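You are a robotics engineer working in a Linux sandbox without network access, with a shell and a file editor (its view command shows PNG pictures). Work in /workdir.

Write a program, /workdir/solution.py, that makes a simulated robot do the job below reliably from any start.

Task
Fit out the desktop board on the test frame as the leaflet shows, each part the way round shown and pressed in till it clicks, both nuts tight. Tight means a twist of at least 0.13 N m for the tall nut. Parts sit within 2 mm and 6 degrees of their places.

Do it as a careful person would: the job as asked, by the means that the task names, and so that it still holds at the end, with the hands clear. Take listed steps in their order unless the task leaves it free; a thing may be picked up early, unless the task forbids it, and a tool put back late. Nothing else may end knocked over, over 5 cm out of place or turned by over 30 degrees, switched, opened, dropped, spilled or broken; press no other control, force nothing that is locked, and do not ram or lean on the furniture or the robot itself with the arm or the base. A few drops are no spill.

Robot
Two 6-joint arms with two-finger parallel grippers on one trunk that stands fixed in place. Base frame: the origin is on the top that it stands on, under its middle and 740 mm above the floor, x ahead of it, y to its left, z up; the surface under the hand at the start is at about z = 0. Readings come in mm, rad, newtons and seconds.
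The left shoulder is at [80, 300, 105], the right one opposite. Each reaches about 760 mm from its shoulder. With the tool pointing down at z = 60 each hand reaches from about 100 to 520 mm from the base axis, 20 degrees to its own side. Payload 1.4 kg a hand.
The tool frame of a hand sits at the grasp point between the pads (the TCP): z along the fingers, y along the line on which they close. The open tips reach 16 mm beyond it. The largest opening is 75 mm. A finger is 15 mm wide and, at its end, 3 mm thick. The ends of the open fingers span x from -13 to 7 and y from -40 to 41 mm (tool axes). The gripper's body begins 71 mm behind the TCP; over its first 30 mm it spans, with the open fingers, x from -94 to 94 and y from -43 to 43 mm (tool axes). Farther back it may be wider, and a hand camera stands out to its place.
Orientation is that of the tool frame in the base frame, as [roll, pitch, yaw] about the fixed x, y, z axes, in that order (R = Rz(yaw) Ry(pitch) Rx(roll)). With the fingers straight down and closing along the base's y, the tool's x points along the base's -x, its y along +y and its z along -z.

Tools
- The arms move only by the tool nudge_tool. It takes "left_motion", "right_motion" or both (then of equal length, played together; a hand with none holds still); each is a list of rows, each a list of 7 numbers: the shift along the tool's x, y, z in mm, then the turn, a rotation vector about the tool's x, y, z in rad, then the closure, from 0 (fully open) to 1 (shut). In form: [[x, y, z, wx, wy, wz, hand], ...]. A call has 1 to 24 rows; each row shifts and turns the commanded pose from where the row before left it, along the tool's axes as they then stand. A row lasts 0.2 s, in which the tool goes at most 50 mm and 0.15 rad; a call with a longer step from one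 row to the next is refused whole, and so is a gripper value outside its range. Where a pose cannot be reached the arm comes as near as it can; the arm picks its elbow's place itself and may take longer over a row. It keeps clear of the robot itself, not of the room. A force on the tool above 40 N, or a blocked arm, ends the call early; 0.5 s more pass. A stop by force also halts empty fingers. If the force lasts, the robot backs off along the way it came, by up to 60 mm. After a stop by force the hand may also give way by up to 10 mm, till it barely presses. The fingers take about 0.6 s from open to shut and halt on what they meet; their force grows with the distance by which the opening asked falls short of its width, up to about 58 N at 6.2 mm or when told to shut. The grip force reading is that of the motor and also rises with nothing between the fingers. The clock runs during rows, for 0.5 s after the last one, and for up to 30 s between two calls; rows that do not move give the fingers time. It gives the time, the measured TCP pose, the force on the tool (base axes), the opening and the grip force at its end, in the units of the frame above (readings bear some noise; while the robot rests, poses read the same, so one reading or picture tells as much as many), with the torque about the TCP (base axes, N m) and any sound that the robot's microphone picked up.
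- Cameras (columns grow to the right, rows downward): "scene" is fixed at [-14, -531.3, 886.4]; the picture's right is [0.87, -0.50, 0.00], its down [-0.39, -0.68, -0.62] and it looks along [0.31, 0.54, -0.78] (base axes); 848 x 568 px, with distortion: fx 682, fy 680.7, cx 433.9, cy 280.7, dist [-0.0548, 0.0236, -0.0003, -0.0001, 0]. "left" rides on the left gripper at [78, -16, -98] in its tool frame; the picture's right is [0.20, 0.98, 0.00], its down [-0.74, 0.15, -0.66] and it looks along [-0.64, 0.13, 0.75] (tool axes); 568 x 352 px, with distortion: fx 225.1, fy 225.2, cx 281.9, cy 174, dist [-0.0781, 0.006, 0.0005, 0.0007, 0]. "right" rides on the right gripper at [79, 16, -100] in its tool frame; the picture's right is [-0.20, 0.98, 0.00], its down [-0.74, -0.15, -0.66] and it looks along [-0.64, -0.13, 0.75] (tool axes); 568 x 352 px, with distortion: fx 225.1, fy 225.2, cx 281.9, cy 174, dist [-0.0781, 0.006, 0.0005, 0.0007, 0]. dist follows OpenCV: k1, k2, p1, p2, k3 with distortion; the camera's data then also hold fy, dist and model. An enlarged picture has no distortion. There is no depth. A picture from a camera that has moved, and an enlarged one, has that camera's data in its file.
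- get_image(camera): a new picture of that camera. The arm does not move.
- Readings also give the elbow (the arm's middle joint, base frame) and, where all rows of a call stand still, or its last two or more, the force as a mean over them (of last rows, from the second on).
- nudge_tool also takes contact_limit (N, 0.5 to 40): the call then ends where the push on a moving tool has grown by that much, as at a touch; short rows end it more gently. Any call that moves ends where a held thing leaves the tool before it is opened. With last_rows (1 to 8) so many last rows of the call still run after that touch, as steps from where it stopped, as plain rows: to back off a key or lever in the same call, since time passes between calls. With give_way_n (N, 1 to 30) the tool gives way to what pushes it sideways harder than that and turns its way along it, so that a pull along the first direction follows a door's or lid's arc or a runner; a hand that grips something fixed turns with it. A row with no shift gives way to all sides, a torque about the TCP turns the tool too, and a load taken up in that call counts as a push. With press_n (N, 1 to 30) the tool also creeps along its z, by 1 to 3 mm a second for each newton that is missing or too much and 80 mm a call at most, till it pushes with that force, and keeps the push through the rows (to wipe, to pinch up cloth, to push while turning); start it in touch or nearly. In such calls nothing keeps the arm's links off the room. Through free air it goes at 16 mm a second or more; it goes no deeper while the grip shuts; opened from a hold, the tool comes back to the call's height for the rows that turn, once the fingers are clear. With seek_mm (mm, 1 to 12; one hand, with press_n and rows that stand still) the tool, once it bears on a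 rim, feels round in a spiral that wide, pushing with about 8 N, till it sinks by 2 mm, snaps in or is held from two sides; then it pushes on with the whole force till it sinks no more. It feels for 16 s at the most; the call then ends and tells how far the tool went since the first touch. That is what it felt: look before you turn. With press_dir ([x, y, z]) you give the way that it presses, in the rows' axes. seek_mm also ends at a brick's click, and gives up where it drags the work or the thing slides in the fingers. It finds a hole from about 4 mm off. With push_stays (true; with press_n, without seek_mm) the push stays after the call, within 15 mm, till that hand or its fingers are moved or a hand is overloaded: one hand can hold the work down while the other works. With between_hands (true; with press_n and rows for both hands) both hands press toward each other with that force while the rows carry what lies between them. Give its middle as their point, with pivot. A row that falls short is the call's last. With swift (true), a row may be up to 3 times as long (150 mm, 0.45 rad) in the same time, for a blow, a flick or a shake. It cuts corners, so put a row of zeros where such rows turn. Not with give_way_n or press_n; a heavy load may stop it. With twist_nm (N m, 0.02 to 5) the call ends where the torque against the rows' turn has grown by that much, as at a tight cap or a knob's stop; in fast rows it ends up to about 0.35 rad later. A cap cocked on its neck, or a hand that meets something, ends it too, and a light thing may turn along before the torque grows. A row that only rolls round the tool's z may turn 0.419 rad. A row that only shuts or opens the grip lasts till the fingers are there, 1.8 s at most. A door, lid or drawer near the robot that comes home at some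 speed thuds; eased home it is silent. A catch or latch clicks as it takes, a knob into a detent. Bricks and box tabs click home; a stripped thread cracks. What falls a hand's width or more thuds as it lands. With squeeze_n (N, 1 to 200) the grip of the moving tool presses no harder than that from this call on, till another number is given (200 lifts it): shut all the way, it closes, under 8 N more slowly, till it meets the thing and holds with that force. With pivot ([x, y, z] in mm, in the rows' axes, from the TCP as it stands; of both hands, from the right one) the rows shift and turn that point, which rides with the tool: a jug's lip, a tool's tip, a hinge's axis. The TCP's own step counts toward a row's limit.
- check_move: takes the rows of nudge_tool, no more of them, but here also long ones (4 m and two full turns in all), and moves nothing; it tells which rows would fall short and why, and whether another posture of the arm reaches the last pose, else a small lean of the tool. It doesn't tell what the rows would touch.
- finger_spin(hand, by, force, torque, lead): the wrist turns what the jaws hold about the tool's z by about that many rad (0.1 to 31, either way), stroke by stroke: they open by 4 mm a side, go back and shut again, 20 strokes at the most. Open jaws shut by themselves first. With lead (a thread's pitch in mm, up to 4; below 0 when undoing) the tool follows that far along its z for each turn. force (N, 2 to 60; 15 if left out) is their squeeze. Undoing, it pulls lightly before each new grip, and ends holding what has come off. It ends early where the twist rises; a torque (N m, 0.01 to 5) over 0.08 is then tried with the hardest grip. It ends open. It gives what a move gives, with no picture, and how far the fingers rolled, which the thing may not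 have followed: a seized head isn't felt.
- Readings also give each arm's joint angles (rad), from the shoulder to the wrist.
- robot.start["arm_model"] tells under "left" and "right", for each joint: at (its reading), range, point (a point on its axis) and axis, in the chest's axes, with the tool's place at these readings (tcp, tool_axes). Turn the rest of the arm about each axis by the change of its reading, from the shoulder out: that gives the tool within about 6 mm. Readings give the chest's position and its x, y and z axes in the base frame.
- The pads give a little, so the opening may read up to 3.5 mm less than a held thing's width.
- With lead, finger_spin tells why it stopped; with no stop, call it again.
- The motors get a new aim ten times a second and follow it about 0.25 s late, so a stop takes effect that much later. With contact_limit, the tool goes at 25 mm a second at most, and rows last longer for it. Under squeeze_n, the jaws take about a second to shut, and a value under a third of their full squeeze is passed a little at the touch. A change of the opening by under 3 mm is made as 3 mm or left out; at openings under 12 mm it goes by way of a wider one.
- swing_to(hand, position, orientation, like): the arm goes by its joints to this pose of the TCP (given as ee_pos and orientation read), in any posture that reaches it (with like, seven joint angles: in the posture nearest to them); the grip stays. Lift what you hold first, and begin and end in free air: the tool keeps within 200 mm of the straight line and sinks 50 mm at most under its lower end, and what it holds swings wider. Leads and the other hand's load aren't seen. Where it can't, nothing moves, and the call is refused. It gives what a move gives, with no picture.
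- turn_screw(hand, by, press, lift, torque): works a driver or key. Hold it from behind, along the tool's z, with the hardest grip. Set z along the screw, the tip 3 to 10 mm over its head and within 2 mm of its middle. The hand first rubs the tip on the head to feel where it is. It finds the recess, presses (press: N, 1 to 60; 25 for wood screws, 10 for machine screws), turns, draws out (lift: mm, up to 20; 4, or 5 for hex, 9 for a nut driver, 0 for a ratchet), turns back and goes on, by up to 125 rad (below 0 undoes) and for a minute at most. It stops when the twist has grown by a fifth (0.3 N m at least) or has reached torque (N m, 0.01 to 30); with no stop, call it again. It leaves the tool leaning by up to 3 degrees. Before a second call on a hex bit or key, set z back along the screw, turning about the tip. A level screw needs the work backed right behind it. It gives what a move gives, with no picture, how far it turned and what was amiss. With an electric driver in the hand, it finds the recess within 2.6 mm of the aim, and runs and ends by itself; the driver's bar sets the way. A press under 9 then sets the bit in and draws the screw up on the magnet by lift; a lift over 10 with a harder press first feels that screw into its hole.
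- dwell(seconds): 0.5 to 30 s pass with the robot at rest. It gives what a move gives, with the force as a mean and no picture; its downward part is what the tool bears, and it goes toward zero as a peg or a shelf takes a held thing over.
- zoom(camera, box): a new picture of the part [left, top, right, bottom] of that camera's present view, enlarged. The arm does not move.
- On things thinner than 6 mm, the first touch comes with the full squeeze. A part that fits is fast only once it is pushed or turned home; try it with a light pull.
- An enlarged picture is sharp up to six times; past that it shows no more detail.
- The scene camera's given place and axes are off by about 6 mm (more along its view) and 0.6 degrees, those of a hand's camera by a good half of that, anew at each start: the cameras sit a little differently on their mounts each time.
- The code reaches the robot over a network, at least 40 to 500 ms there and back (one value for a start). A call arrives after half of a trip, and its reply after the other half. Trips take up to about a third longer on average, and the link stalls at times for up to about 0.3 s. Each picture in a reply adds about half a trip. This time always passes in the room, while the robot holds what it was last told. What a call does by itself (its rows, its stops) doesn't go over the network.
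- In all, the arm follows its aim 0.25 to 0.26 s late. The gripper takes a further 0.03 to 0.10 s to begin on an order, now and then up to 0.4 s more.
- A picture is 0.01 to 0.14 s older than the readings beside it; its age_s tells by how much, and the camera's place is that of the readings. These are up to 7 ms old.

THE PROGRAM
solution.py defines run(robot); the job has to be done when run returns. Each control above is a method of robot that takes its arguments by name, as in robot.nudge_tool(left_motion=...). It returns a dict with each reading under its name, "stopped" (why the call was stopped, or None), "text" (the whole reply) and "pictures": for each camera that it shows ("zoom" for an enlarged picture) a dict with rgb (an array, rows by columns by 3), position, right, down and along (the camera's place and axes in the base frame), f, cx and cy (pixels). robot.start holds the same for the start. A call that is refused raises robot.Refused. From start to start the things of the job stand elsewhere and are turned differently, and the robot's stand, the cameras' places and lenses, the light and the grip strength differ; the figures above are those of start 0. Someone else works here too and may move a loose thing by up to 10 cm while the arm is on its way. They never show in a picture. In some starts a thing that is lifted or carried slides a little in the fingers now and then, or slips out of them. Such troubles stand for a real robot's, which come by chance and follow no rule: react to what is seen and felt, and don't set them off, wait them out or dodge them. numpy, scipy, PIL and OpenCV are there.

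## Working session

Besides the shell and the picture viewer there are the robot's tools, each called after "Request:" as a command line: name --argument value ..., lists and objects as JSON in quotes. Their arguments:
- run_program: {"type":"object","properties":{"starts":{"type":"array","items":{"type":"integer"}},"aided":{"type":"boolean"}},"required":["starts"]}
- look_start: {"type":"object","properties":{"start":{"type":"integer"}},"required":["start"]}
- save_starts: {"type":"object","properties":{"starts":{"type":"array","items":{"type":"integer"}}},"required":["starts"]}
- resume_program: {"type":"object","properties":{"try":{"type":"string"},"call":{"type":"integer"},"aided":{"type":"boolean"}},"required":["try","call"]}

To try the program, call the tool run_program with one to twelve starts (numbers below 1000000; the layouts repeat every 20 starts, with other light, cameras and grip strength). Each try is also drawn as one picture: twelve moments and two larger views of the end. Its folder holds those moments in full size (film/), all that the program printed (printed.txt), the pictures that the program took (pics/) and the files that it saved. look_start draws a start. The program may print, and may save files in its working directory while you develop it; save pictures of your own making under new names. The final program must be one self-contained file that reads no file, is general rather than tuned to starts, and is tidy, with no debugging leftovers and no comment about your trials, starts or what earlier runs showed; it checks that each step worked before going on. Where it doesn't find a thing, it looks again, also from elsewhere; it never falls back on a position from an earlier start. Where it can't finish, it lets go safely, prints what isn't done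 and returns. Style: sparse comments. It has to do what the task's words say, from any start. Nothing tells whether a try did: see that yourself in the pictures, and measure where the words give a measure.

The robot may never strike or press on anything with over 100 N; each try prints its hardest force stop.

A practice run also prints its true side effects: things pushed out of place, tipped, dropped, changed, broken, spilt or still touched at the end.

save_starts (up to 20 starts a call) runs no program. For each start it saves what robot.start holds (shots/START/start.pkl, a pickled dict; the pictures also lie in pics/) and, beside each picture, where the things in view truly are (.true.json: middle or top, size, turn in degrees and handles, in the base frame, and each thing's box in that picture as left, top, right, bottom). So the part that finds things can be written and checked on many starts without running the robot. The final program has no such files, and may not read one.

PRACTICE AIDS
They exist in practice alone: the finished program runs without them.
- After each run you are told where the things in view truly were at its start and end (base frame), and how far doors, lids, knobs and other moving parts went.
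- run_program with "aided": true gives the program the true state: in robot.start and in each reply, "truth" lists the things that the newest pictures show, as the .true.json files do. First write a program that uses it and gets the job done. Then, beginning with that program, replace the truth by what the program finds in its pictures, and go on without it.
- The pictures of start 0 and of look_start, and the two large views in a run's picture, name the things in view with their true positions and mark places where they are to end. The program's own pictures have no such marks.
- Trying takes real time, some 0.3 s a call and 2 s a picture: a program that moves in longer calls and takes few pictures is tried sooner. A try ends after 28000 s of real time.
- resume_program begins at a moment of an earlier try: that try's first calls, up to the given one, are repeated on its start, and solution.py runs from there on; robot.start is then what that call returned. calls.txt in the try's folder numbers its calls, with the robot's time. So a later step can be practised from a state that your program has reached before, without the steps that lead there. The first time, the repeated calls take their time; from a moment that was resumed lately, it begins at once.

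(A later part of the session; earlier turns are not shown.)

```bash
cd /workdir && cat src/f_arm.py src/g_rig.py src/h_survey.py
```

```text
# ---------------------------------------------------------------- arms

JOINT_LOW = np.array([-2.58, -1.535, 0.035, -1.535, 0.035, -2.059])
JOINT_HIGH = np.array([3.019, 2.059, 3.054, 1.535, 3.106, 2.059])
UPPER, FORE, BEND, WRIST, TCP = 264.0, np.hypot(60, 245), np.arctan2(60, 245), 74.0, np.array([44, 0, 166.35])
OPEN = 75.0
# Spreads of the arm's errors: joint offsets, base pose, camera mount, and the sag of four joints.
ERROR_SPREAD = np.r_[[0.025] * 5, 0.04, 20, 20, 4, 0.008, 0.012, 0.05, [0.5] * 3, [0.004] * 3, 8e-4, 12e-4, 4e-3, 5e-3]
SAG = np.array([10e-4, 18e-4, 7e-3, 12e-3])


def chain(side, q):
    """Shoulder, elbow, the two wrist joints and the tool's pose, in the base frame."""
    R = rz(side * q[..., 0])
    shoulder = np.array([60, -300 * side, 105]) + 20 * R[..., 0]
    elbow = shoulder + UPPER * (R @ ry(q[..., 1]))[..., 2]
    wrist = elbow + FORE * (R @ ry(q[..., 1] + q[..., 2] - BEND))[..., 2]
    R = R @ ry(q[..., 1] + q[..., 2] + q[..., 3])
    flange = wrist + WRIST * R[..., 2]
    R = R @ rx(side * (q[..., 4] - PI / 2)) @ rz(side * q[..., 5])
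    return shoulder, elbow, wrist, flange, pose(R, flange + R @ TCP)


def inverse(side, T):
    """The joint angles for tool poses in the base frame; NaN where they are too far."""
    R = T[..., :3, :3]
    w = T[..., :3, 3] - R @ TCP - [60, -300 * side, 105]
    yaw = np.arctan2(w[..., 1], w[..., 0])
    R = rz(-yaw) @ R
    pitch = np.arctan2(R[..., 0, 2], R[..., 2, 2]) % (2 * PI)
    R = ry(-pitch) @ R
    r, z = np.hypot(w[..., 0], w[..., 1]) - 20 - WRIST * np.sin(pitch), w[..., 2] - WRIST * np.cos(pitch)
    k = (r * r + z * z - UPPER ** 2 - FORE ** 2) / (2 * UPPER * FORE)
    bend = np.arccos(np.where(abs(k) < 1, k, np.nan))
    lift = np.arctan2(r, z) - np.arctan2(FORE * np.sin(bend), UPPER + FORE * np.cos(bend))
    return np.stack([side * yaw, lift, bend + BEND, pitch - lift - bend - BEND,
                     PI / 2 + side * np.arctan2(-R[..., 1, 2], R[..., 2, 2]),
                     side * np.arctan2(-R[..., 0, 1], R[..., 0, 0])], -1)


def gravity(q):
    """The weight's rough torque on joints two to five, in N m."""
    pitch, lean = q[..., 1] + q[..., 2] + q[..., 3], q[..., 4] - PI / 2
    wrist = (0.9 + 0.64 * np.cos(lean)) * np.sin(pitch)
    elbow = wrist + 4.8 * np.sin(q[..., 1] + q[..., 2] - BEND)
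    return np.stack([elbow + 7.9 * np.sin(q[..., 1]), elbow, wrist, 0.64 * np.sin(lean) * np.cos(pitch)], -1)


def strain(q):
    """How awkward postures are; infinite where they are out of range."""
    room = np.minimum(q - JOINT_LOW, JOINT_HIGH - q)
    room[..., 2] = np.minimum(room[..., 2], (q[..., 2] - BEND - 0.3) / 2)
    room[..., 4] -= 0.25
    cost = np.sum(np.maximum(0, 1 - room / 0.3) ** 2, -1)
    return np.where(np.all(room > 0.04, -1), cost, np.inf)


def camera_pose(picture):
    u, _, v = np.linalg.svd(np.column_stack([picture["right"], picture["down"], picture["along"]]))
    return pose(u @ v, picture["position"])


class Arm:
    """One arm: its readings, what its camera has taught about their errors, and a fix for the place it is at."""
    fix = HERE

    def __init__(self, name, start):
        self.name, self.side = name, 1 if name == "right" else -1
        self.take(start)
        self.lens = start["pictures"][name]
        self.mount = self.stated_mount = inv(self.reading) @ camera_pose(self.lens)
        self.rough_base = shift(-330, 0, TABLE_Z)
        self.errors, self.sightings = np.zeros(len(ERROR_SPREAD)), []
        self.gain = np.ones(3, np.float32)
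        self.closure = 0.0
        self.load = self.other = None

    def take(self, reply):
        self.reading = pose(Rotation.from_euler("xyz", reply[self.name + "_orientation"]).as_matrix(),
                            reply[self.name + "_ee_pos"])
        fine, coarse = inverse(self.side, self.reading), np.delete(np.array(reply[self.name + "_joint angles"], float), 2)
        self.q = fine if np.all(abs(fine - coarse) < 0.1) else coarse
        self.opening = max(float(reply[self.name + "_opening"]), 0.0)
        self.force = np.array(reply.get(self.name + "_mean force", reply[self.name + "_force"]), float)

    def droop(self, q):
        return self.errors[:6] + np.insert((SAG + self.errors[18:]) * gravity(q), [0, 4], 0, -1)

    @property
    def base(self):
        return self.fix @ self.rough_base @ step(self.errors[6:12])

    @property
    def eye(self):
        """The camera in the tool frame."""
        return self.mount @ step(self.errors[12:18])

    @property
    def tool(self):
        return self.tool_at(self.q)

    def tool_at(self, q):
        return self.base @ chain(self.side, q + self.droop(q))[-1]

    def joints(self, T):
        """The readings at which the tool truly stands at T."""
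        q = inverse(self.side, inv(self.base) @ T)
        return q - self.droop(q - self.droop(q))

    def balls(self, q):
        """Centres of balls that cover the links, from the elbow's side to the wrist."""
        shoulder, elbow, wrist, flange, _ = chain(self.side, q + self.droop(q))
        knee = elbow + rz(self.side * q[..., 0]) @ ry(q[..., 1] + q[..., 2]) @ [-60, 0, 30]
        centres = [*np.linspace(shoulder, elbow, 7), *np.linspace(knee, wrist, 7), (wrist + flange) / 2, flange]
        return app(self.base, np.stack(centres, -2))

    def learn(self, C, covariance):
        """Refits the errors with one more measured camera pose."""
        self.sightings.append((self.q, C, np.linalg.inv(np.linalg.cholesky(covariance + np.diag(POSE_NOISE ** 2)))))
        Q, seen, white = map(np.array, zip(*self.sightings))

        def misfit(x):
            self.errors = x * ERROR_SPREAD
            D = inv(seen) @ self.tool_at(Q) @ self.eye
            miss = np.c_[D[:, :3, 3], Rotation.from_matrix(D[:, :3, :3]).as_rotvec()]
            miss = (white @ miss[..., None])[..., 0]
            return np.r_[(miss / (1 + np.sum(miss ** 2, 1, keepdims=True) / 20) ** 0.25).ravel(), x]

        return misfit(least_squares(misfit, self.errors / ERROR_SPREAD, max_nfev=30).x)

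    def doubt(self):
        """The covariance of the camera's present pose, in its own axes."""
        best, Q = self.errors, np.array([self.q] + [s[0] for s in self.sightings])
        back, slopes = inv(self.tool_at(Q) @ self.eye), []
        for change in np.diag(ERROR_SPREAD):
            self.errors = best + 1e-3 * change
            D = back @ self.tool_at(Q) @ self.eye
            slopes.append(np.c_[D[:, :3, 3], D[:, 2, 1], D[:, 0, 2], D[:, 1, 0]] / 1e-3)
        self.errors, J = best, np.stack(slopes, -1)
        H = np.eye(len(best)) + sum((s[2] @ j).T @ (s[2] @ j) for s, j in zip(self.sightings, J[1:]))
        return J[0] @ np.linalg.solve(H, J[0].T) + np.diag(POSE_NOISE ** 2)


class Posture:
    """The room that an arm takes at readings q; a load is a shape and its pose in the tool frame."""
    LINK = 42.0

    def __init__(self, arm, q, opening, load=None):
        self.tool, self.balls = arm.tool_at(q), arm.balls(q)
        self.hand = self.cloud = app(self.tool, hand_cloud(arm.side, opening))
        self.shapes = [(hand_model(arm.side, round(opening)), self.tool)]
        if load:
            self.shapes.append((load[0], self.tool @ load[1]))
            self.cloud = np.vstack([self.hand, app(self.tool @ load[1], load[0].cloud(4))])

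    def from_balls(self, balls):
        return float(np.min(np.linalg.norm(self.cloud[::3, None] - balls, axis=-1))) - self.LINK

    def room(self, scene, reach):
        return min(clearance(self.cloud, scene, reach), self.from_balls(self.balls[2:12]),
                   clearance(self.balls[8:], scene, reach + self.LINK) - self.LINK)

    def links_apart(self, other):
        links = np.min(np.linalg.norm(self.balls[:, None] - other.balls, axis=-1)) - 2 * self.LINK
        return min(links, self.from_balls(other.balls), other.from_balls(self.balls)) - 10

    def apart(self, other, reach):
        return min(self.links_apart(other), clearance(self.cloud, other.shapes, reach))


# ---------------------------------------------------------------- moving and looking

SAFE_Z, MARGIN = 50.0, 12.0


class Trouble(Exception):
    """A step did not work."""


def straight(A, B, stride):
    distance, turn = gap(A, B)
    n = int(max(distance / stride, turn / 0.12)) + 1
    return [blend(A, B, (k + 1) / n) for k in range(n)]


def outlooks():
    """Ways from a target to the camera, and camera turns that show it clear of the fingers, ahead or to a side."""
    k = np.arange(150)
    height, around = 1 - 0.85 * k / len(k), 2.4 * k
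    ways = np.c_[np.sqrt(1 - height ** 2) * np.cos(around), np.sqrt(1 - height ** 2) * np.sin(around), height]
    local = np.array([rz(roll) @ swing((aside, -0.42, 1), EZ) for aside in (0, -0.6, 0.6)
                      for roll in np.arange(14) * PI / 7])
    return np.repeat(ways, len(local), 0), np.concatenate([swing(EZ, -way) @ local for way in ways])


WAYS, OUTLOOKS = outlooks()


class Rig:
    """The robot's controls, with collision-checked moves."""

    def __init__(self, robot):
        self.robot, self.things, self.chance = robot, [], np.random.default_rng(0)
        self.left, self.right = self.arms = Arm("left", robot.start), Arm("right", robot.start)
        self.left.other, self.right.other = self.right, self.left
        self.clicks = 0

    def call(self, control, **arguments):
        try:
            reply = getattr(self.robot, control)(**arguments)
        except self.robot.Refused as refusal:
            raise Trouble(f"{control} was refused: {refusal}") from refusal
        if "left_ee_pos" in reply:
            for arm in self.arms:
                arm.take(reply)
        self.clicks += any(sound in str(reply.get("heard")) for sound in ("snap", "click"))
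        return reply

    def loose(self, *but):
        return [(t.shape, t.T) for t in self.things if t.T is not None and t.holder is None and t not in but]

    def scene(self, *but):
        return [(FIXTURES, HERE), (TABLE, HERE), (BACKDROP, HERE), (STAND, self.left.base)] + self.loose(*but)

    @staticmethod
    def posture(arm, q=None):
        return Posture(arm, arm.q if q is None else q, arm.opening, arm.load and (arm.load.shape, arm.load.in_hand))

    def play(self, arm, path, **options):
        """Moves through joint readings, one row each."""
        poses = [arm.reading, *chain(arm.side, np.array(path))[-1]]
        rows = [[*map(float, twist(inv(A) @ B)), arm.closure] for A, B in zip(poses, poses[1:])]
        for i in range(0, len(rows), 24):
            reply = self.call("nudge_tool", **{arm.name + "_motion": rows[i:i + 24]}, **options)
            if reply["stopped"]:
                break
        return reply

    def follow(self, arm, poses, **options):
        path = arm.joints(np.array(poses))
        if not np.all((path > JOINT_LOW) & (path < JOINT_HIGH)):
            raise Trouble(f"the {arm.name} arm cannot go straight there")
        return self.play(arm, path, **options)

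    def line(self, arm, T, stride=25.0, **options):
        return self.follow(arm, straight(arm.tool, T, stride), **options)

    def descend(self, arm, T):
        """Comes down on T from above, so that the joints' friction leaves the same lag each time."""
        top = shift(0, 0, 8) @ T
        return self.follow(arm, [*straight(arm.tool, top, 6), top, *straight(top, T, 1.5)])

    def press(self, arm, force, rows, **options):
        """Creeps straight down till the hand pushes with a force; the push stays."""
        lower = chain(arm.side, arm.joints(shift(0, 0, -5) @ arm.tool))[-1]
        return self.call("nudge_tool", **{arm.name + "_motion": [[0, 0, 0, 0, 0, 0, arm.closure]] * rows}, press_n=force,
                         press_dir=unit(app(inv(arm.reading), lower[:3, 3])).tolist(), **options)

    def jaws(self, arm, opening, **options):
        arm.closure = float(np.clip(1 - opening / OPEN, 0, 1))
        return self.call("nudge_tool", **{arm.name + "_motion": [[0, 0, 0, 0, 0, 0, arm.closure]]}, **options)

    @staticmethod
    def divide(arm, corners, stride, turn):
        """Joint readings along a way through corners, in steps of at most stride mm and turn rad."""
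        fine = np.vstack([np.linspace(a, b, 40) for a, b in zip(corners, corners[1:])])
        T = chain(arm.side, fine)[-1]
        D = inv(T[:-1]) @ T[1:]
        steps = np.maximum(np.linalg.norm(D[:, :3, 3], axis=1) / stride,
                           Rotation.from_matrix(D[:, :3, :3]).magnitude() / turn)
        along = np.r_[0, np.cumsum(steps)]
        marks = np.linspace(0, along[-1], int(along[-1]) + 2)
        return np.array([np.interp(marks, along, q) for q in fine.T]).T

    def route(self, arm, goal):
        """Corners of a free way to the readings goal, which climbs steeply from low ends."""
        scene, other = self.scene(), self.posture(arm.other)

        def survey(q):
            posture = self.posture(arm, q)
            return np.array([min(posture.room(scene, MARGIN), posture.apart(other, MARGIN)), posture.cloud[:, 2].min()])

        def free(corners):
            path = self.divide(arm, corners, 10, 0.08)
            for k in sorted(range(1, len(path) - 1), key=lambda k: -(k & -k)):
                least = np.minimum(ends[0] + k * slope, ends[1] + (len(path) - 1 - k) * slope)
                if np.any(survey(path[k]) < np.minimum(least, [MARGIN - 2, SAFE_Z])):
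                    return False
            return True

        def raised(q, by):
            lifted = arm.joints(shift(0, 0, by) @ arm.tool_at(q))
            return lifted if np.isfinite(strain(lifted)) else q - [0, by / 400, 0, 0, 0, 0]

        ends, slope = [survey(q) - [1.5, 6] for q in (arm.q, goal)], np.array([1.0, 3.5])
        middle = (arm.q + goal) / 2
        vias = [[]] + [via for by in (40, 80, 140) for via in (
            [raised(middle, by)], [raised(goal, by)], [raised(arm.q, by)], [raised(arm.q, by), raised(goal, by)])]
        for k in range(150):
            detour = middle + self.chance.normal(0, 0.2 + k / 300, 6) - [0, 0.2, 0, 0, 0, 0]
            vias.append([raised(arm.q, 50), detour, raised(goal, 50)] if k % 3 else [detour])
        for via in vias:
            if all(np.isfinite(strain(q)) for q in via) and free([arm.q, *via, goal]):
                return [arm.q, *via, goal]
        return None

    def travel(self, arm, goal):
        corners = self.route(arm, goal)
        if corners is None:
            raise Trouble(f"no free way for the {arm.name} arm")
        stopped = self.play(arm, self.divide(arm, corners, 45, 0.14)[1:])["stopped"]
        arm.fix = HERE
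        if stopped:
            raise Trouble(f"the {arm.name} arm was stopped: {stopped}")

    def park(self, arm):
        """Takes an arm out of the other one's way."""
        goal = np.array([-0.45, 0.05, 1.25, 1.45, PI / 2, 0])
        if np.max(abs(goal - arm.q)[:3]) > 0.15:
            self.travel(arm, goal)

    def viewpoint(self, arm, points, distances, cost, but=()):
        """Readings from which the camera sees the points, by least cost(directions to the camera, readings)."""
        centre = (points.min(0) + points.max(0)) / 2
        C = np.concatenate([pose(OUTLOOKS, centre + d * WAYS) for d in distances])
        q, ways = arm.joints(C @ inv(arm.eye)), np.tile(WAYS, (len(distances), 1))
        total = strain(q) + cost(ways, q) + 0.15 * np.max(abs(q - arm.q), 1) + 2 * np.sum(ways * C[:, :3, 2], 1) + 2
        total += np.repeat(0.25 * np.arange(len(distances)), len(OUTLOOKS))
        scene, other, best = self.scene(), self.posture(arm.other), (np.inf, None)
        cover, unseen = self.loose(*but) + [(FIXTURES, HERE)] + other.shapes[:1], {}
        order = np.argsort(np.nan_to_num(total, nan=np.inf, posinf=np.inf))[:min(np.isfinite(total).sum(), 4000)]
        for k in order[self.roughly_free(arm, q[order], other)][:700]:
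            if total[k] >= best[0]:
                break
            place = tuple(C[k, :3, 3])
            if place not in unseen:
                unseen[place] = 3 * self.hidden(C[k], points, cover, other.balls)
            if total[k] + unseen[place] < best[0]:
                posture = self.posture(arm, q[k])
                if posture.cloud[:, 2].min() > 25 and posture.room(scene, 18) >= 18 and posture.apart(other, 18) >= 18:
                    best = total[k] + unseen[place], k
        if best[1] is None:
            raise Trouble(f"the {arm.name} camera finds no place to look from")
        return q[best[1]]

    @staticmethod
    def roughly_free(arm, q, other):
        """A quick test of many postures against the bench and the other arm."""
        tools, cloud = arm.tool_at(q), hand_cloud(arm.side, arm.opening)
        corners = cloud[np.unique(np.argmax(cloud @ Rotation.random(60, 0).apply(EZ).T, 0))]
        corners = corners @ np.swapaxes(tools[:, :3, :3], 1, 2) + tools[:, None, :3, 3]
        free, hand, links = corners[..., 2].min(1) > 25, cKDTree(other.cloud), cKDTree(other.balls)
        for P, size in (corners, 0), (arm.balls(q)[:, 6:], Posture.LINK + 5):
            for tree, least in (hand, size + 23), (links, size + Posture.LINK + 23):
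                free &= tree.query(P, distance_upper_bound=least)[0].min(1) >= least
        return free

    @staticmethod
    def hidden(C, points, cover, balls):
        """The share of the points that a camera at C cannot see."""
        camera, P = Camera(C, 225.0), app(inv(C), points)
        behind = camera.cast(camera.pixels(P), cover)[0] < P[:, 2] - 2
        B = app(inv(C), balls)
        t = np.clip(P @ B.T / np.sum(P * P, 1, keepdims=True), 0, 1)
        return np.mean(behind | (np.linalg.norm(t[..., None] * P[:, None] - B, axis=-1).min(1) < Posture.LINK))

    def snap(self, arm, box=None, stand=None):
        """A picture from the arm's camera, of the box if given."""
        if box is None:
            picture = self.call("get_image", camera=arm.name)["pictures"][arm.name]
        else:
            picture = self.call("zoom", camera=arm.name, box=[int(round(b)) for b in box])["pictures"]["zoom"]
        view = View(picture, arm.tool @ arm.eye, arm.gain)
        view.arm, view.stand = arm, stand or view.stand
        view.own = [(hand_model(arm.side, round(2 * arm.opening) / 2, True), inv(arm.eye))]
        view.others = [(hand_model(arm.other.side, round(arm.other.opening)), arm.other.tool)]
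        return view

    def shoot(self, arm, points, spare=8.0, stand=None):
        """A picture enlarged on the points, with spare mm around them."""
        lens, P = arm.lens, app(inv(arm.tool @ arm.eye), points)
        P[:, 2] = np.maximum(P[:, 2], 0.6 * np.hypot(P[:, 0], P[:, 1]))
        K = np.array([[lens["f"], 0, lens["cx"]], [0, lens["f"], lens["cy"]], [0, 0, 1]])
        size = np.array(lens["rgb"].shape[1::-1], float)
        uv = cv2.projectPoints(P, np.zeros(3), np.zeros(3), K, np.array(lens["dist"], float))[0][:, 0]
        pad = spare * lens["f"] / P[:, 2].mean()
        low, high = np.clip(uv.min(0) - pad, 0, size), np.clip(uv.max(0) + pad, 0, size)
        half = size / 2 * np.clip(np.max((high - low) / size), 1 / 6, 0.95)
        centre = np.clip((low + high) / 2, half, size - half)
        return self.snap(arm, [*(centre - half), *(centre + half)], stand)


# ---------------------------------------------------------------- calibration and survey

# Targets on an arm's own side: x, y, distance, the way to the camera, and the wrist's roll.
BOARD_LOOKS = ((0, 10, 250, (-0.3, 0.3, 1), -1.3), (0, 0, 220, (-0.9, 0.2, 1), -0.2), (0, 10, 230, (0, 0.9, 1), 1.3))
AREA_LOOKS = ((-140, 80, 270, (0, 0, 1), 0.8), (30, 220, 260, (0, 0, 1), 0.8), (20, 390, 260, (0, 0, 1), 0.8),
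              (-130, 410, 250, (0, 0.2, 1), 1.2), (-130, 240, 250, (0.1, 0, 1), -1.2), (-20, 300, 280, (0, 0, 1), -1.2))


class Surveyor(Rig):
    """Learns the arms' errors from pictures of the fingers and the board."""

    def look_down(self, arm, x, y, distance, way, roll):
        way, target = unit(np.array(way) * [1, -arm.side, 1]), np.array([[x, -arm.side * y, 10]])
        self.travel(arm, self.viewpoint(arm, target, [distance, distance - 45],
                                        lambda ways, q: 8 * (1 - ways @ way) + 0.5 * abs(q[:, 5] - roll)))
        return target

    def fit_mount(self, arm):
        """Finds the camera's true place on the hand from the fingers' outlines."""
        spread, views, found = np.array([4, 4, 7, 0.006, 0.006, 0.006]), [], []
        for opening in 30, OPEN:
            self.jaws(arm, opening)
            views.append(self.snap(arm, [154, 110, 414, 271]))
        behind = (TABLE, pose(rx(PI), (0, 0, 200)))
        for depth in -1.3, 0, 1.3:
            x = np.array([0, 0, depth, 0, 0, 0])
            for blur in stages(4, 0.2):
                for view in views:
                    view.C = arm.stated_mount @ step(spread * x)
                edges = [Edges(view, [(view.own[0][0], HERE), behind], 4) for view in views]
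                edges = [e.search(2.5 * blur * e.scale) for e in edges]
                x = solve(edges, lambda x: [inv(arm.stated_mount @ step(spread * x))] * len(edges), x, [blur] * 4)[0]
            mount = arm.stated_mount @ step(spread * x)
            found.append((share([e.match(inv(mount)) for e in edges]), depth, mount))
        quality, _, mount = max(found)
        if quality > 0.6:
            arm.mount = mount
        return quality > 0.6

    def register(self, arm, view):
        """Fits a view to the fixtures and lets the arm learn from it."""
        start, doubt, found = view.C, arm.doubt(), []
        edges = Edges(view, [(FIXTURES, HERE)] + self.loose() + view.hidden_by())
        slid = edges.slide(22 * edges.scale)[::-1] * [1, -1] / view.f
        for turn in (0, 0), slid, (0.04, 0), (-0.04, 0), (0, 0.04), (0, -0.04):
            blur = float(np.sqrt(np.trace(doubt[:3, :3]) + 250 ** 2 * np.trace(doubt[3:, 3:])))
            view.C = start @ pose(rmat([*turn, 0]))
            found.append((*fit_camera(view, 3 * np.linalg.cholesky(doubt), min(0.7 * blur, 8), self.loose()), view.C))
            if found[-1][0] > 0.66:
                break
            doubt = doubt + np.diag(np.repeat([3, 0.01], 3) ** 2)
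        quality, covariance, C = max(found, key=lambda f: f[0])
        if quality > 0.56:
            arm.learn(C, covariance)
        view.C = view.rough = C if quality > 0.56 else start
        return quality > 0.56

    def meet_board(self, arm):
        """The first sight of the board, and of the arm's own fingers."""
        for way in (-0.25, 0.1, 1), (-0.2, 0.4, 1), (-0.6, 0.3, 1), (-0.3, -0.1, 1), (0, 0.7, 1):
            self.look_down(arm, 0, 0, 380, way, 0)
            view = self.snap(arm)
            green = view.rgb[greenness(view.rgb) > 0.1]
            if len(green) > 2000:
                arm.gain *= np.float32(np.array(MAT) / np.median(green, 0))
            if arm.mount is arm.stated_mount and not self.fit_mount(arm):
                continue
            view = self.snap(arm)
            mat = find_mat(view)
            arm.rough_base = inv(mat) @ arm.rough_base
            view.C = arm.tool @ arm.eye
            if norm(mat[:3, 3]) < 45 and self.register(arm, view):
                return
        raise Trouble("the board is not to be seen")

    def survey(self, arm, looks):
        views = []
        for look in looks:
            views.append(self.shoot(arm, self.look_down(arm, *look), 125))
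            self.register(arm, views[-1])
        return views

    def calibrate(self):
        views = []
        self.park(self.right)
        for arm in self.arms:
            self.meet_board(arm)
            if not arm.other.sightings:
                arm.other.rough_base = arm.base
            views += self.survey(arm, BOARD_LOOKS + AREA_LOOKS)
            self.park(arm)
        return views
```

```bash
cd /workdir && cat src/i_plan.py src/j_handle.py src/k_fit.py
```

```text
# ---------------------------------------------------------------- planning grips

STANDOFF, LIFT, HANDOVER = 28.0, 30.0, 1.6


@lru_cache(maxsize=None)
def clears_part(arm, part, grip, slack):
    """Whether a hand that opens by slack touches the part with its pads only."""
    hand = hand_model(arm.side, round(grip.width + 1), slack=slack)
    return hand.distance(app(inv(grip.G), part.shape.cloud(2.5)), 1) > 0.1


@lru_cache(maxsize=None)
def middle_grips(arm, part):
    """A sample of the grips in which a hand may hold a part between two handovers, with their costs."""
    grips = (part.grips[k] for k in np.random.default_rng(2).permutation(len(part.grips)))
    return [(grip.cost, grip) for grip in itertools.islice((g for g in grips if clears_part(arm, part, g, 12.0)), 150)]


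def hands_apart(arm, grip, other):
    """The room between two hands on one part."""
    M, rooms = inv(grip.G) @ other.G, []
    for side, a, b, T in (arm.side, grip, other, M), (-arm.side, other, grip, inv(M)):
        hand = hand_model(side, round(a.width), slack=12.0)
        rooms.append(hand.distance(app(T, hand_cloud(-side, b.width)), 8))
        if rooms[-1] < 1.5:
            break
    return min(rooms)


class Planner(Surveyor):
    """Chooses grips: one to pick a part up, one to fit it, and handovers between them."""

    def access(self, arm, part, T, grip, scene):
        """The cost of a grip on a part at T, and how wide to open for it."""
        tool = T @ grip.G
        q = arm.joints(np.array([tool, tool @ shift(0, 0, -STANDOFF), shift(0, 0, LIFT) @ tool]))
        cost, best = grip.cost + np.mean(strain(q)), (np.inf, None)
        if np.isfinite(cost) and Posture(arm, q[0], grip.width).room(scene, 2) > 0:
            for slack, extra in (16.0, 0), (10.0, 0.15), (6.0, 0.5):
                opening = min(grip.width + slack, OPEN)
                if cost + extra < best[0] and clears_part(arm, part, grip.plain, slack):
                    room = Posture(arm, q[0], opening).room(scene, 4)
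                    if room > 0:
                        best = min(best, (cost + extra + 0.9 / (room + 0.5) - 0.2, opening))
        return best

    def options(self, arm, part, T, grips, fitting, most):
        """Costs of the grips that an arm can have on a part at T, the cheapest first."""
        if not grips:
            return []
        scene, tools = self.scene(part), T @ np.array([grip.G for grip in grips])
        lean = np.arccos(np.clip(-tools[:, 2, 2], -1, 1))
        penalty = np.where(lean < part.lean, 4 * lean ** 2, np.inf) if fitting else lean ** 2
        rough = np.nan_to_num(penalty + strain(arm.joints(tools)) + [grip.cost for grip in grips], nan=np.inf,
                              posinf=np.inf)
        found = []
        for k in np.argsort(rough):
            if len(found) == most or rough[k] == np.inf:
                break
            cost = self.access(arm, part, T, grips[k], scene)[0]
            if cost < np.inf:
                found.append((cost + penalty[k], grips[k]))
        return sorted(found, key=lambda option: option[0])

    def meeting(self, arm, part, grip, other):
        """The part's pose in which it can pass from the arm's grip to the other arm's, or None."""
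        chance = np.random.default_rng(1)
        T = arm.base @ pose(Rotation.random(6000, chance).as_matrix(),
                            chance.uniform([140, -110, 130], [300, 110, 260], (6000, 3))) @ shift(-part.shape.centre)
        back = shift(0, 0, -STANDOFF - 10)
        q = [hand.joints(T @ g.G @ move) for move in (HERE, back) for hand, g in ((arm, grip), (arm.other, other))]
        cost = sum(map(strain, q)) / 2 + 0.1 * sum(np.sum((j[:, 4:] - [PI / 2, 0]) ** 2, 1) for j in q[:2])
        cost = np.nan_to_num(cost + (T[:, 2, 3] - 100) / 400, nan=np.inf, posinf=np.inf)
        scene = self.scene(part)
        for k in np.argsort(cost)[:60]:
            if cost[k] < np.inf:
                a, b = Posture(arm, q[0][k], grip.width), Posture(arm.other, q[1][k], other.width + 16)
                if (min(a.cloud[:, 2].min(), b.cloud[:, 2].min()) > 45 and a.links_apart(b) > 5
                        and min(a.room(scene, 25), b.room(scene, 25)) >= 25):
                    return T[k]
        return None

    def relay(self, part, hands, layers, bound):
        """The cheapest way through layers of (cost, grip), one for each hand in turn; handovers are tested lazily."""
        grips = [[grip for _, grip in layer] for layer in layers]
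        costs = [np.array([cost for cost, _ in layer]) for layer in layers]
        axes = [np.array([grip.G[:3, 2] for grip in layer]) for layer in grips]
        steps, tested = [np.where(a @ b.T < 0.55, HANDOVER, np.inf) for a, b in zip(axes, axes[1:])], set()
        for _ in range(4000):
            totals = [costs[0]]
            for cost, matrix in zip(costs[1:], steps):
                totals.append(np.min(totals[-1][:, None] + matrix, 0) + cost)
            way = [totals[-1].argmin()]
            if totals[-1][way[0]] >= bound:
                break
            for total, matrix in zip(totals[-2::-1], steps[::-1]):
                way.insert(0, np.argmin(total + matrix[:, way[0]]))
            tests = [(stage, k, way[k], way[k + 1]) for stage in (0, 1) for k in range(len(steps))]
            stage, k, i, j = test = next((test for test in tests if test not in tested), (None,) * 4)
            if stage is None:
                return totals[-1].min(), [(hand, layer[i]) for hand, layer, i in zip(hands, grips, way)]
            tested.add(test)
            if stage == 0:
                room = hands_apart(hands[k], grips[k][i], grips[k + 1][j])
                steps[k][i, j] += 2 / room - 0.25 if room >= 1.5 else np.inf
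            elif self.meeting(hands[k], part, grips[k][i], grips[k + 1][j]) is None:
                steps[k][i, j] = np.inf
        return np.inf, None

    def plan(self, part):
        """The cheapest chain of (arm, grip) from where the part is to its seat, or None."""
        ends, starts, plans = {}, {}, [(np.inf, None)]
        for arm in self.arms:
            fitting = [grip for grip in part.grips if grip.fits]
            found = self.options(arm, part, part.above(part.drop), fitting, True, 72 // part.turns)
            ends[arm] = [(cost, grip.moved(S @ grip.G)) for cost, grip in found for S in part.twins]
            if part.holder is None:
                starts[arm] = self.options(arm, part, part.T, part.grips, False, 100)
                costs = {grip: cost - grip.cost for cost, grip in ends[arm]}
                direct = [(cost + costs[grip], grip)
                          for cost, grip in self.options(arm, part, part.T, list(costs), False, 40)]
            else:
                starts[arm] = [(0.0, part.grip)] * (part.holder is arm)
                direct = [(cost - 1, part.grip) for cost, _ in self.endings(part)] * (part.holder is arm)
            plans += [(cost, [(arm, grip)]) for cost, grip in direct]
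        best = min(plans, key=lambda plan: plan[0])
        for count, arm in itertools.product((1, 2, 3), self.arms):
            hands = [arm, arm.other] * 2
            if starts[arm] and ends[hands[count]] and count * HANDOVER + 0.3 < best[0]:
                layers = [starts[arm], *(middle_grips(hand, part) for hand in hands[1:count]), ends[hands[count]]]
                best = min(best, self.relay(part, hands, layers, best[0] - 0.3), key=lambda plan: plan[0])
        self.cost = best[0]
        return best[1]

    def endings(self, part):
        """The ways to seat a part as it is held: their costs, and its grip as seen from the seat."""
        grips = [part.grip.moved(S @ part.grip.G) for S in part.twins if part.grip.fits]
        return self.options(part.holder, part, part.above(part.drop), grips, True, 24)


# ---------------------------------------------------------------- handling parts

def widen(spread, move, turn):
    return np.linalg.cholesky(spread @ spread.T + np.diag(np.repeat([move, turn], 3) ** 2))


def settled(part, T):
    """A lying part's pose, moved to where it touches the bench if it nearly does."""
    room = clearance(app(T, part.shape.cloud(2.5)), [(FIXTURES, HERE), (TABLE, HERE)], 5)
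    return shift(0, 0, -room) @ T if abs(room) < 4 else T


class Handler(Planner):
    """Picks parts up, passes them between the hands and brings them to their sockets, by sight."""

    def around(self, part):
        return [(TABLE, HERE)] + self.loose(part)

    def aim(self, arm, part, points, cost):
        """Takes the arm's camera to where it sees the points well."""
        near = max(140.0, 1.3 * norm(np.ptp(points, axis=0)))
        self.travel(arm, self.viewpoint(arm, points, near + np.array([0, 50, 110, 190]), cost, [part]))

    def close_views(self, part, T):
        """Two pictures of a lying part from different sides."""
        arm = self.left if app(inv(self.left.base), T[:3, 3])[1] > 0 else self.right
        self.park(arm.other)
        views, points, first = [], part.outline(T), np.zeros(3)
        for _ in range(2):
            self.aim(arm, part, points, lambda ways, q: 6 * (ways[:, 2] - 0.8) ** 2 + 3 * (ways @ first - 0.45) ** 2)
            views.append(self.shoot(arm, points, 18))
            first = unit(views[-1].C[:3, 3] - points.mean(0))
        return views

    def inspect(self, part):
        views = self.close_views(part, part.T)
        fits = [try_pose(part.shape, part.T @ pose(rz(roll)), views, self.around(part), 2.5, 0.3)
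                for roll in part.rolls]
        fit = max(fits, key=lambda fit: fit.quality)
        part.T, part.spread = settled(part, fit.T), fit.spread
        return fit

    def sight(self, part, arms, points, spares, blur, anchor=True):
        """Fits a part and the cameras to new pictures, and corrects the arms' places by that."""
        holder, views = part.holder, []
        for arm in arms:
            views += [self.shoot(arm, P, spare, arm) for P, spare in zip(points, spares)]
        for view in views:
            view.doubt = np.diag(np.repeat([0.4 + 0.6 * blur, 0.002 + 0.003 * blur], 3))
        fits = [Fit(part.shape, part.now @ pose(rz(roll)), part.spread, views, self.around(part), blur, anchor, holder, 0.2)
                for roll in (part.rolls if holder else [0])]
        fit = max(fits, key=lambda fit: fit.edges + 0.03 * (fit is fits[0]))
        if fit.edges > 0.4:
            for arm, move in {view.arm: C @ inv(view.rough) for view, C in zip(views, fit.cameras)}.items():
                arm.fix = move @ arm.fix
            part.T, part.spread = fit.T, widen(fit.spread, 0.1, 0.003)
            if holder:
                part.in_hand = inv(holder.tool) @ fit.T
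                part.grip = part.grip.moved(inv(part.in_hand))
        return fit

    def close_on(self, arm, part, grip):
        """Takes an open hand from its standoff to the grip, by sight, and shuts it."""
        for back in 12, 0:
            fit = self.sight(part, [arm] + [part.holder] * bool(part.holder), [part.outline()], [10], 2.5 if back else 1,
                             part.holder is None)
            if fit.edges < 0.4:
                raise Trouble(f"the {part.name} is not where it was")
            self.line(arm, part.T @ grip.G @ shift(0, 0, -back), 4 if back else 2)
        self.jaws(arm, 0)
        if not max(grip.least - 3.5, 0.3) < arm.opening < grip.width + 2.5:
            raise Trouble(f"the {part.name} is not between the fingers")

    def take_up(self, arm, part, grip):
        if part.holder:
            part.holder.load = None
        pads = inv(arm.tool) @ part.T @ grip.G
        pads = turned(pads, swing(pads[:3, 1], EY), app(pads, 8 * EZ))
        pads[1, 3] = 0
        arm.load, part.holder, part.in_hand, part.grip = part, arm, pads @ inv(grip.G), grip
        part.spread = widen(part.spread, 1.0, 0.04)

    def check_hold(self, part):
        fit = self.sight(part, [part.holder], [part.outline()], [8], 2, False)
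        if fit.edges < 0.4:
            raise Trouble(f"the {part.name} is not in the hand")

    def pick(self, part, arm, grip):
        opening = self.access(arm, part, part.T, grip, self.scene(part))[1]
        self.park(arm.other)
        self.jaws(arm, opening)
        self.travel(arm, arm.joints(part.T @ grip.G @ shift(0, 0, -STANDOFF)))
        self.close_on(arm, part, grip)
        self.take_up(arm, part, grip)
        self.line(arm, shift(0, 0, LIFT) @ arm.tool, 6)
        self.check_hold(part)

    def hand_over(self, part, grip):
        giver, taker = part.holder, part.holder.other
        T = self.meeting(giver, part, part.grip, grip)
        if T is None:
            raise Trouble(f"the hands find no place to pass the {part.name}")
        self.park(taker)
        self.travel(giver, giver.joints(T @ part.grip.G))
        part.T = part.now
        self.jaws(taker, min(grip.width + 12, OPEN))
        self.travel(taker, taker.joints(part.T @ grip.G @ shift(0, 0, -STANDOFF - 10)))
        self.close_on(taker, part, grip)
        self.jaws(giver, min(part.grip.width + 12, OPEN))
        self.take_up(taker, part, grip)
        self.line(giver, giver.tool @ shift(0, 0, -STANDOFF - 10), 10)
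        self.check_hold(part)


# ---------------------------------------------------------------- fitting parts

class Fitter(Handler):
    """Brings held parts into their sockets and presses them home."""
    eyes = ()

    @staticmethod
    def foot(part):
        """Points around the part's foot, from its socket's rim up to where it hovers."""
        P = part.shape.cloud(part.shape.radius / 3)
        P = P[P[:, 2] < 9] * [1, 1, 0]
        return np.vstack([app(part.above(height), P) for height in (part.entry, part.entry + 10)])

    def watch(self, part, blur=1.2):
        """Measures a part at its socket."""
        part.spread = widen(part.spread, 0.3 * blur, 0.008 * blur)
        fit = self.sight(part, self.eyes, [np.vstack([part.outline(), self.foot(part)]), self.foot(part)], [30, 5], blur)
        if fit.edges < 0.4:
            raise Trouble(f"the {part.name} is not seen at its socket")
        return part.offset()

    def hover(self, part):
        """Carries the part over its socket, where the other hand's camera sees it from the side."""
        arm, grip = part.holder, self.endings(part)[0][1]
        part.grip, part.in_hand = grip, inv(grip.G)
        part.spread = widen(np.zeros((6, 6)), 0.5, 0.015)
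        self.park(arm.other)
        self.travel(arm, arm.joints(part.above(part.entry + 24) @ grip.G))
        self.line(arm, part.above(part.entry + 6) @ grip.G, 3)
        own, self.eyes = unit((arm.tool @ arm.eye)[:3, 3] - part.seat[:3, 3]), [arm]
        with suppress(Trouble):
            self.aim(arm.other, part, self.foot(part),
                     lambda ways, q: 3 * (ways @ own) ** 2 + 3 * (ways[:, 2] - 0.45) ** 2)
            self.eyes = self.arms

    def steer(self, part, height):
        """Lines a held part up with its socket, at a height over its seat."""
        for k in range(7):
            aside, above, lean = self.watch(part, 1.2 if k else 2.5)
            if aside < 0.45 + 0.1 * k and lean < 0.02 + 0.003 * k and abs(above - height) < 2.5:
                return
            self.descend(part.holder, part.above(height) @ part.grip.G)

    def let_go(self, part):
        arm, T = part.holder, part.now
        self.jaws(arm, self.access(arm, part, part.above(part.drop), part.grip, self.scene(part))[1] or part.grip.width + 6)
        part.T, arm.load, part.holder = T, None, None
        self.line(arm, arm.tool @ shift(0, 0, -STANDOFF), 8)

    def fingertips(self, part, spot):
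        """The arm and the pose for pressing on a spot of a part with shut fingers, their long side across the part."""
        leans = [rx(a) @ ry(b) for a, b in itertools.product(np.arange(-4, 5) * 0.13, repeat=2)]
        R = (np.array(leans)[:, None] @ rz(np.arange(12) * PI / 6) @ ry(PI)).reshape(-1, 3, 3)
        T, size = pose(R, app(part.T, spot)) @ shift(-0.7, 0, -TIP), part.shape.high - part.shape.low
        awry = 8 * (1 - R[:, 2, 2] ** 2) + 0.5 * (size[0] > 2 * size[1]) * R[:, 0, 0] ** 2
        q = np.array([arm.joints(T) for arm in self.arms])
        cost = np.nan_to_num(awry + strain(q) + 0.1 * abs(q[..., 5]), nan=np.inf, posinf=np.inf)
        for k in np.argsort(cost, None)[:200]:
            i, j = divmod(k, len(T))
            if cost[i, j] < np.inf and Posture(self.arms[i], q[i, j], 0).room(self.scene(part), 3) > 2:
                return self.arms[i], T[j]
        raise Trouble(f"no fingertip can press the {part.name}")

    def poke(self, part, spot, force):
        arm, T = self.fingertips(part, spot)
        self.park(arm.other)
        self.jaws(arm, 0)
        if gap(arm.tool, shift(0, 0, 20) @ T)[0] > 12 or gap(arm.tool, T)[1] > 0.1:
            self.travel(arm, arm.joints(shift(0, 0, 20) @ T))
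        for height in 8, 1:
            part.spread = widen(part.spread, 0.5, 0.01)
            self.sight(part, [arm], [part.outline()], [30], 2)
            T = pose(T[:3, :3], app(part.T, spot)) @ shift(-0.7, 0, -TIP)
            self.line(arm, shift(0, 0, height) @ T, 2)
        self.press(arm, force, 12)
        self.line(arm, shift(0, 0, 38) @ arm.tool, 6)
        part.spread = widen(part.spread, 1.5, 0.03)
        self.sight(part, [arm], [part.outline()], [30], 2.5)
```

```bash
cd /workdir && cat dev/exp4.py dev/hooks.py dev/lg.py dev/fv.py dev/fv2.py dev/refit.py dev/build.py dev/ed.py; cat solution.py
```

```text
import sys,os; sys.path.insert(0,'/workdir/dev')
from hooks import *
import hooks
def setup(robot):
    robot=Log(robot); install(robot); r=Fitter(robot); V=r.calibrate()
    rel=Relief(V,(-240,-460),(160,460)); P=rel.P; allowed=np.float32((abs(P[...,0])>100)|(abs(P[...,1])>118))
    r.things=[K() for K in KINDS]
    for k,p in enumerate(r.things): p.seat=shift(p.seats[sum(type(o) is type(p) for o in r.things[:k])])
    for p in sorted(r.things,key=lambda p:-np.prod(p.shape.high-p.shape.low)):
        f=search(p,rel,r.around(p),allowed)[0]; p.T,p.spread=f.T,f.spread
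    log('found',[len(a.sightings) for a in r.arms]); return r
def text(rep):
    t=' | '.join(l for l in rep['text'].split('\n') if not l.startswith(('left','right','chest','t:','stops so','stopped in')))
    if t: log('TEXT',t)
def bring(r,p):
    r.inspect(p); pl=r.plan(p); r.pick(p,*pl[0])
    while len(pl:=r.plan(p))>1: r.hand_over(p,pl[1][1])
    r.hover(p); r.steer(p,p.entry+3)
def one(r,p):
    bring(r,p); arm=p.holder; c0=r.clicks; checkpoint(r)
    if p.drop: r.line(arm,p.above(p.drop)@p.grip.G,1.5); r.watch(p)
    elif isinstance(p,Nut):
        r.press(arm,4,5); r.watch(p)
        for k in range(4):
            rep=r.call('finger_spin',hand=arm.name,by=20,torque=.2,lead=.7); text(rep); arm.closure=1-arm.opening/OPEN
            if k==0: p.T=p.now; arm.load=p.holder=None
            r.watch(p,2.5)
            if 'twist' in rep['text'] or 'tight' in rep['text']: break
        r.line(arm,shift(0,0,30)@arm.tool,5); r.watch(p,2.5); return
    else:
        for n in (6,12,20,29):
            r.press(arm,n,8); r.watch(p,2.5)
            if r.clicks>c0 or isinstance(p,(Cooler,Fan)) and n>10: break
        r.press(arm,1,6); r.watch(p,2.5)
    r.let_go(p); r.watch(p,2.5)
    for k in range(2):
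        if r.clicks>c0: break
        r.poke(p,p.spots[k%len(p.spots)],(15 if p.entry<4 or isinstance(p,Cooler) else 30))
        if p.entry<4 or isinstance(p,Cooler): break
def run(robot):
    n=int(os.getcwd().split('start')[-1])
    idx={0:[0,1,2,4],1:[1,2,3],4:[7,8],10:[9,10],13:[11,10,7],17:[8,9,11,5]}[n]
    r=setup(robot)
    for k in idx:
        p=r.things[k]
        try: one(r,p)
        except Exception as e:
            log('FAIL',traceback.format_exc()[-600:])
            if any(a.load for a in r.arms): return
from dbg import *
import os,traceback,builtins
LOG=None; ROBOT=None; NPIC=[0]
def log(*a):
    print(f'[{ROBOT.n} {ROBOT.t:.0f}s]',*a,file=LOG,flush=True)
def f1(v,n=1): return '('+' '.join(f'{x:.{n}f}' for x in v)+')'
def crop(v,shape,T,scene,text=None,size=(426,264),which=(0,1)):
    w=copy.copy(v); s=size[0]/v.size[0]
    w.rgb=cv2.resize(v.rgb,size,interpolation=cv2.INTER_AREA); w.f=v.f*s; w.c=(v.c+.5)*s-.5; w.size=np.array(size,float)
    return draw(w,[(shape,T),(FIXTURES,HERE)]+scene+v.hidden_by(),1,which,text)
def keep(fit,part):
    V=[dict(n=v.n,C=v.C,rough=v.rough,gain=v.arm.gain,stand=v.arm.name if v.stand is v.arm else v.n,side=v.arm.side,own=(v.op,v.own[0][1]),other=(v.op2,v.others[0][1])) for v in fit.views]
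    names={id(t.shape):type(t).__name__ for t in RIG.things}
    pickle.dump(dict(n=ROBOT.n,part=type(part).__name__,T=fit.T,views=V,scene=[(names[id(s)],T) for s,T in fit.scene if id(s) in names],held=part.holder and part.holder.name,e=fit.edges,a=fit.anchored),FITS); FITS.flush()
def save_fit(fit,tag):
    os.makedirs('fits',exist_ok=True)
    mont([crop(v,fit.shape,fit.T,fit.scene,f'{tag} e{fit.edges:.2f} a{fit.anchored:.2f}' if k==0 else None) for k,v in enumerate(fit.views)],f'fits/{ROBOT.n:04d}_{tag}.jpg',len(fit.views),1,['']*9)
def install(robot,pics=True):
    global LOG,ROBOT,FITS
    FITS=open('fits.pkl','wb')
    def snap(v,dt,self,arm,*a,**k):
        global RIG
        RIG=self; v.n=ROBOT.n; v.op=arm.opening; v.op2=arm.other.opening
    wrap(Rig,'snap',snap)
    ROBOT=robot; LOG=open('log.txt','w')
    def sight(fit,dt,self,part,arms,*a,**k):
        s=f'  sight e{fit.edges:.2f} a{fit.anchored:.2f} c{fit.colours:.2f}'
        if part.seat is not None and gap(fit.T,part.seat)[0]<40: s+=' seat'+f1(tw(inv(part.seat)@fit.T))
        if part.holder: s+=' tip'+f1(app(part.grip.G,[-1,0,TIP]))+' z'+f1(part.grip.G[:3,2],2)
        for arm in arms: s+=f' {arm.name[0]}fix'+f1(arm.tool[:3,3]-(inv(arm.fix)@arm.tool)[:3,3])
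        log(s,f'{dt:.1f}s')
        keep(fit,part)
        if pics: save_fit(fit,part.name[:4])
    wrap(Handler,'sight',sight)
    def insp(fit,dt,self,part):
        log(f'inspect {part.name} e{fit.edges:.2f} c{fit.colours:.2f} at',f1(fit.T[:3,3]),'z',f1(fit.T[:3,2],2),f'{dt:.1f}s')
        keep(fit,part)
        if pics: save_fit(fit,'i'+part.name[:4])
    wrap(Handler,'inspect',insp)
    def gs(g): return 'tip'+f1(app(g.G,[-1,0,TIP]),0)+' z'+f1(g.G[:3,2],1)+f' w{g.width}'
    wrap(Planner,'plan',lambda pl,dt,self,part:log('plan',part.name,f'{self.cost:.1f}',pl and [a.name[0]+' '+gs(g) for a,g in pl],f'{dt:.1f}s'))
    def call(rep,dt,self,control,**k):
        if control in('zoom','get_image'): return
        h='left' if 'left_motion' in k or k.get('hand')=='left' else 'right'; arm=getattr(self,h)
        opts={a:b for a,b in k.items() if 'motion' not in a and a not in('press_dir','pivot')}; rows=k.get(h+'_motion')
        extra={a:b for a,b in rep.items() if not a.startswith(('left','right','chest')) and a not in('t','text','pictures','stopped','truth') and not a.startswith('stop')}
        grip=rows and not np.any(np.array(rows)[:,:6])
        if opts or rep['stopped'] or extra or grip: log(f'  {h[0]} {control[:6]} {len(rows or [])} {opts} tip',f1(app(arm.tool,[0,0,TIP])),'F',f1(arm.force,0),f'open {arm.opening:.1f}',(rep['stopped'] or '')[:75],extra or '')
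    wrap(Rig,'call',call)
def checkpoint(r):
    os.makedirs('cp',exist_ok=True); robot=r.robot; r.robot=None
    pickle.dump(r,open(f'cp/{ROBOT.n:04d}.pkl','wb')); r.robot=robot; log('CP')
def restore(robot,path):
    r=pickle.load(open(path,'rb')); r.robot=Log(robot); install(r.robot)
    for a in r.arms: a.take(robot.start)
    for p in r.things: p.__init_shape=None
    return r
import sys,glob,re
# lg.py RUN from to [maxcols]: compact log
d=glob.glob(f'/workdir/runs/{sys.argv[1]}')[0]; a=int(sys.argv[2]) if len(sys.argv)>2 else 0; b=int(sys.argv[3]) if len(sys.argv)>3 else 1e9
full=len(sys.argv)>4; n=0; last=None
for l in open(d+'/log.txt'):
    m=re.match(r'\[(\d+) (\d+)s\]\s*(.*)',l)
    if m: n=int(m[1]); t=m[3]
    else: t=l.rstrip()
    if not a<=n<=b or t=='CP' and not full: continue
    if not full:
        if re.match(r'[lr] nudge_ 1 \{\} .*open [\d.]+\s*$',t): t=t[0]+' jaws '+t.split('open ')[1].strip()
        t=re.sub(r' [\d.]+s$','',t); t=re.sub(r' tip\([^)]*\) z\([^)]*\)','',t) if 'seat' in t else t; t=re.sub(r' [lr]fix\([^)]*\)','',t)
        t=t.replace('sight ','').replace("{'press_n': ",'P').replace('nudge_ ','')
    short=len(t)<28 or t.startswith('e0') and 'seat' not in t
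    if short and not full: print((' | ' if last else f'\n{n} ')+t[:14 if t.startswith('e0') else 99].replace(' a0.00',''),end='')
    else: print(f'\n{n} '+t[:260],end='')
    last=short
print()
import sys,glob; sys.path.insert(0,'/workdir/dev')
from mont import *
import os
if os.path.exists('/tmp/a.png'): os.remove('/tmp/a.png')
d=glob.glob(f'/workdir/runs/{sys.argv[1]}*')[0]; tiles=[]
for n in sys.argv[3:]:
    n,*k=n.split(':')
    for f in sorted(glob.glob(f'{d}/fits/{int(n):04d}_*')):
        im=cv2.imread(f); T=[im[:,x:x+426] for x in range(0,im.shape[1],426)]
        tiles+=[(t,f'{n}:{i}') for i,t in enumerate(T) if not k or str(i) in k[0]]
mont([t for t,_ in tiles],'/tmp/a.png',int(sys.argv[2]),1,[l for _,l in tiles])
import sys,glob; sys.path.insert(0,'/workdir/dev')
from refit import *
# fv2.py cols run:call:tiles ... full-res overlays with the present models
tiles=[]
for a in sys.argv[2:]:
    run,n,*k=a.split(':'); d=glob.glob(f'/workdir/runs/{run}')[0]; rec=[r for r in fits(d) if r['n']==int(n)][0]; R=records(d+'/calls.pkl')
    S=[(TABLE,HERE)]+[(SHAPES[q],T) for q,T in rec['scene']]
    for i,v in enumerate(views_of(rec,R)):
        if not k or str(i) in k[0]: tiles.append(crop(v,SHAPES[rec['part']],rec['T'],S,f'{run[4:]}:{n}:{i}',size=(568,351)))
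mont(tiles,'/tmp/a.png',int(sys.argv[1]),1,['']*99)
"""refit(builder, kind, runs): bundle-fit a parametric part model to logged fits"""
import sys; sys.path.insert(0,'/workdir/dev')
from hooks import *
import cad
from cad import P
SHAPES={K.__name__:K().shape for K in KINDS}
def fits(d):
    f=open(d+'/fits.pkl','rb'); out=[]
    while True:
        try: out.append(pickle.load(f))
        except EOFError: return out
def views_of(rec,R):
    out=[]
    for w in rec['views']:
        v=View(list(dec(R[w['n']][2])['pictures'].values())[0],w['rough'],w['gain']); v.C=w['C']; v.stand=w['stand']; v.n=w['n']
        v.own=[(hand_model(w['side'],round(2*w['own'][0])/2,True),w['own'][1])]; v.others=[(hand_model(-w['side'],round(w['other'][0])),w['other'][1])]; out.append(v)
    return out
def load(runs,kind,keep=lambda r:True):
    out=[]
    for run in runs:
        for d in sorted(glob.glob(f'/workdir/runs/{run}*')):
            if not os.path.exists(d+'/fits.pkl'): continue
            F=[r for r in fits(d) if r['part']==kind and keep(r)]
            if F:
                R=records(d+'/calls.pkl')
                for r in F: r['V']=views_of(r,R); r['S']=[(TABLE,HERE)]+[(SHAPES[k],T) for k,T in r['scene']]; r['dir']=d; out.append(r)
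    return out
def refit(builder,recs,blurs=(1,.8,.6,.5,.4,.3,.3,.25,.25,.2,.2),fixed=(),show=8,sig=1.0,size=(380,235)):
    bodies={};cams={};pairs=[]
    for i,r in enumerate(recs):
        bodies[i]=[builder,r['T'],[1.5,1.5,1.5,.05,.05,.05],r['T']]
        for v in r['V']:
            cams[i,v.stand]=[v.C,v.C,(.7,.003)]; pairs.append((v,(i,v.stand),i,[(FIXTURES,HERE)]+r['S']+v.hidden_by()))
    cad.bundle(bodies,cams,pairs,blurs,par_sig=sig,fixed=fixed)
    sh=Shape(builder())
    if show: mont([crop(v,sh,bodies[b][1],occ[1:],size=size,which=(0,)) for v,c,b,occ in pairs[::len(pairs)//show or 1][:show]],'/tmp/a.png',4 if size[0]<400 else 2,1)
    return bodies
import glob,sys
def source(upto='z'):
    return ''.join(open(f).read() for f in sorted(glob.glob('/workdir/src/[a-z]_*.py')) if f.split('/')[-1][0]<=upto)
if __name__=='__main__':
    s=source(); open('/workdir/dev/sol.py','w').write(s)
    if len(sys.argv)>1 and sys.argv[1]=='final': open('/workdir/solution.py','w').write(s)
def sub(f,a,b,n=1):
    f='/workdir/'+f; s=open(f).read(); assert s.count(a)==n,(f,a,s.count(a)); open(f,'w').write(s.replace(a,b))
import sys; sys.path.insert(0,"/workdir/dev")
from exp4 import run
```

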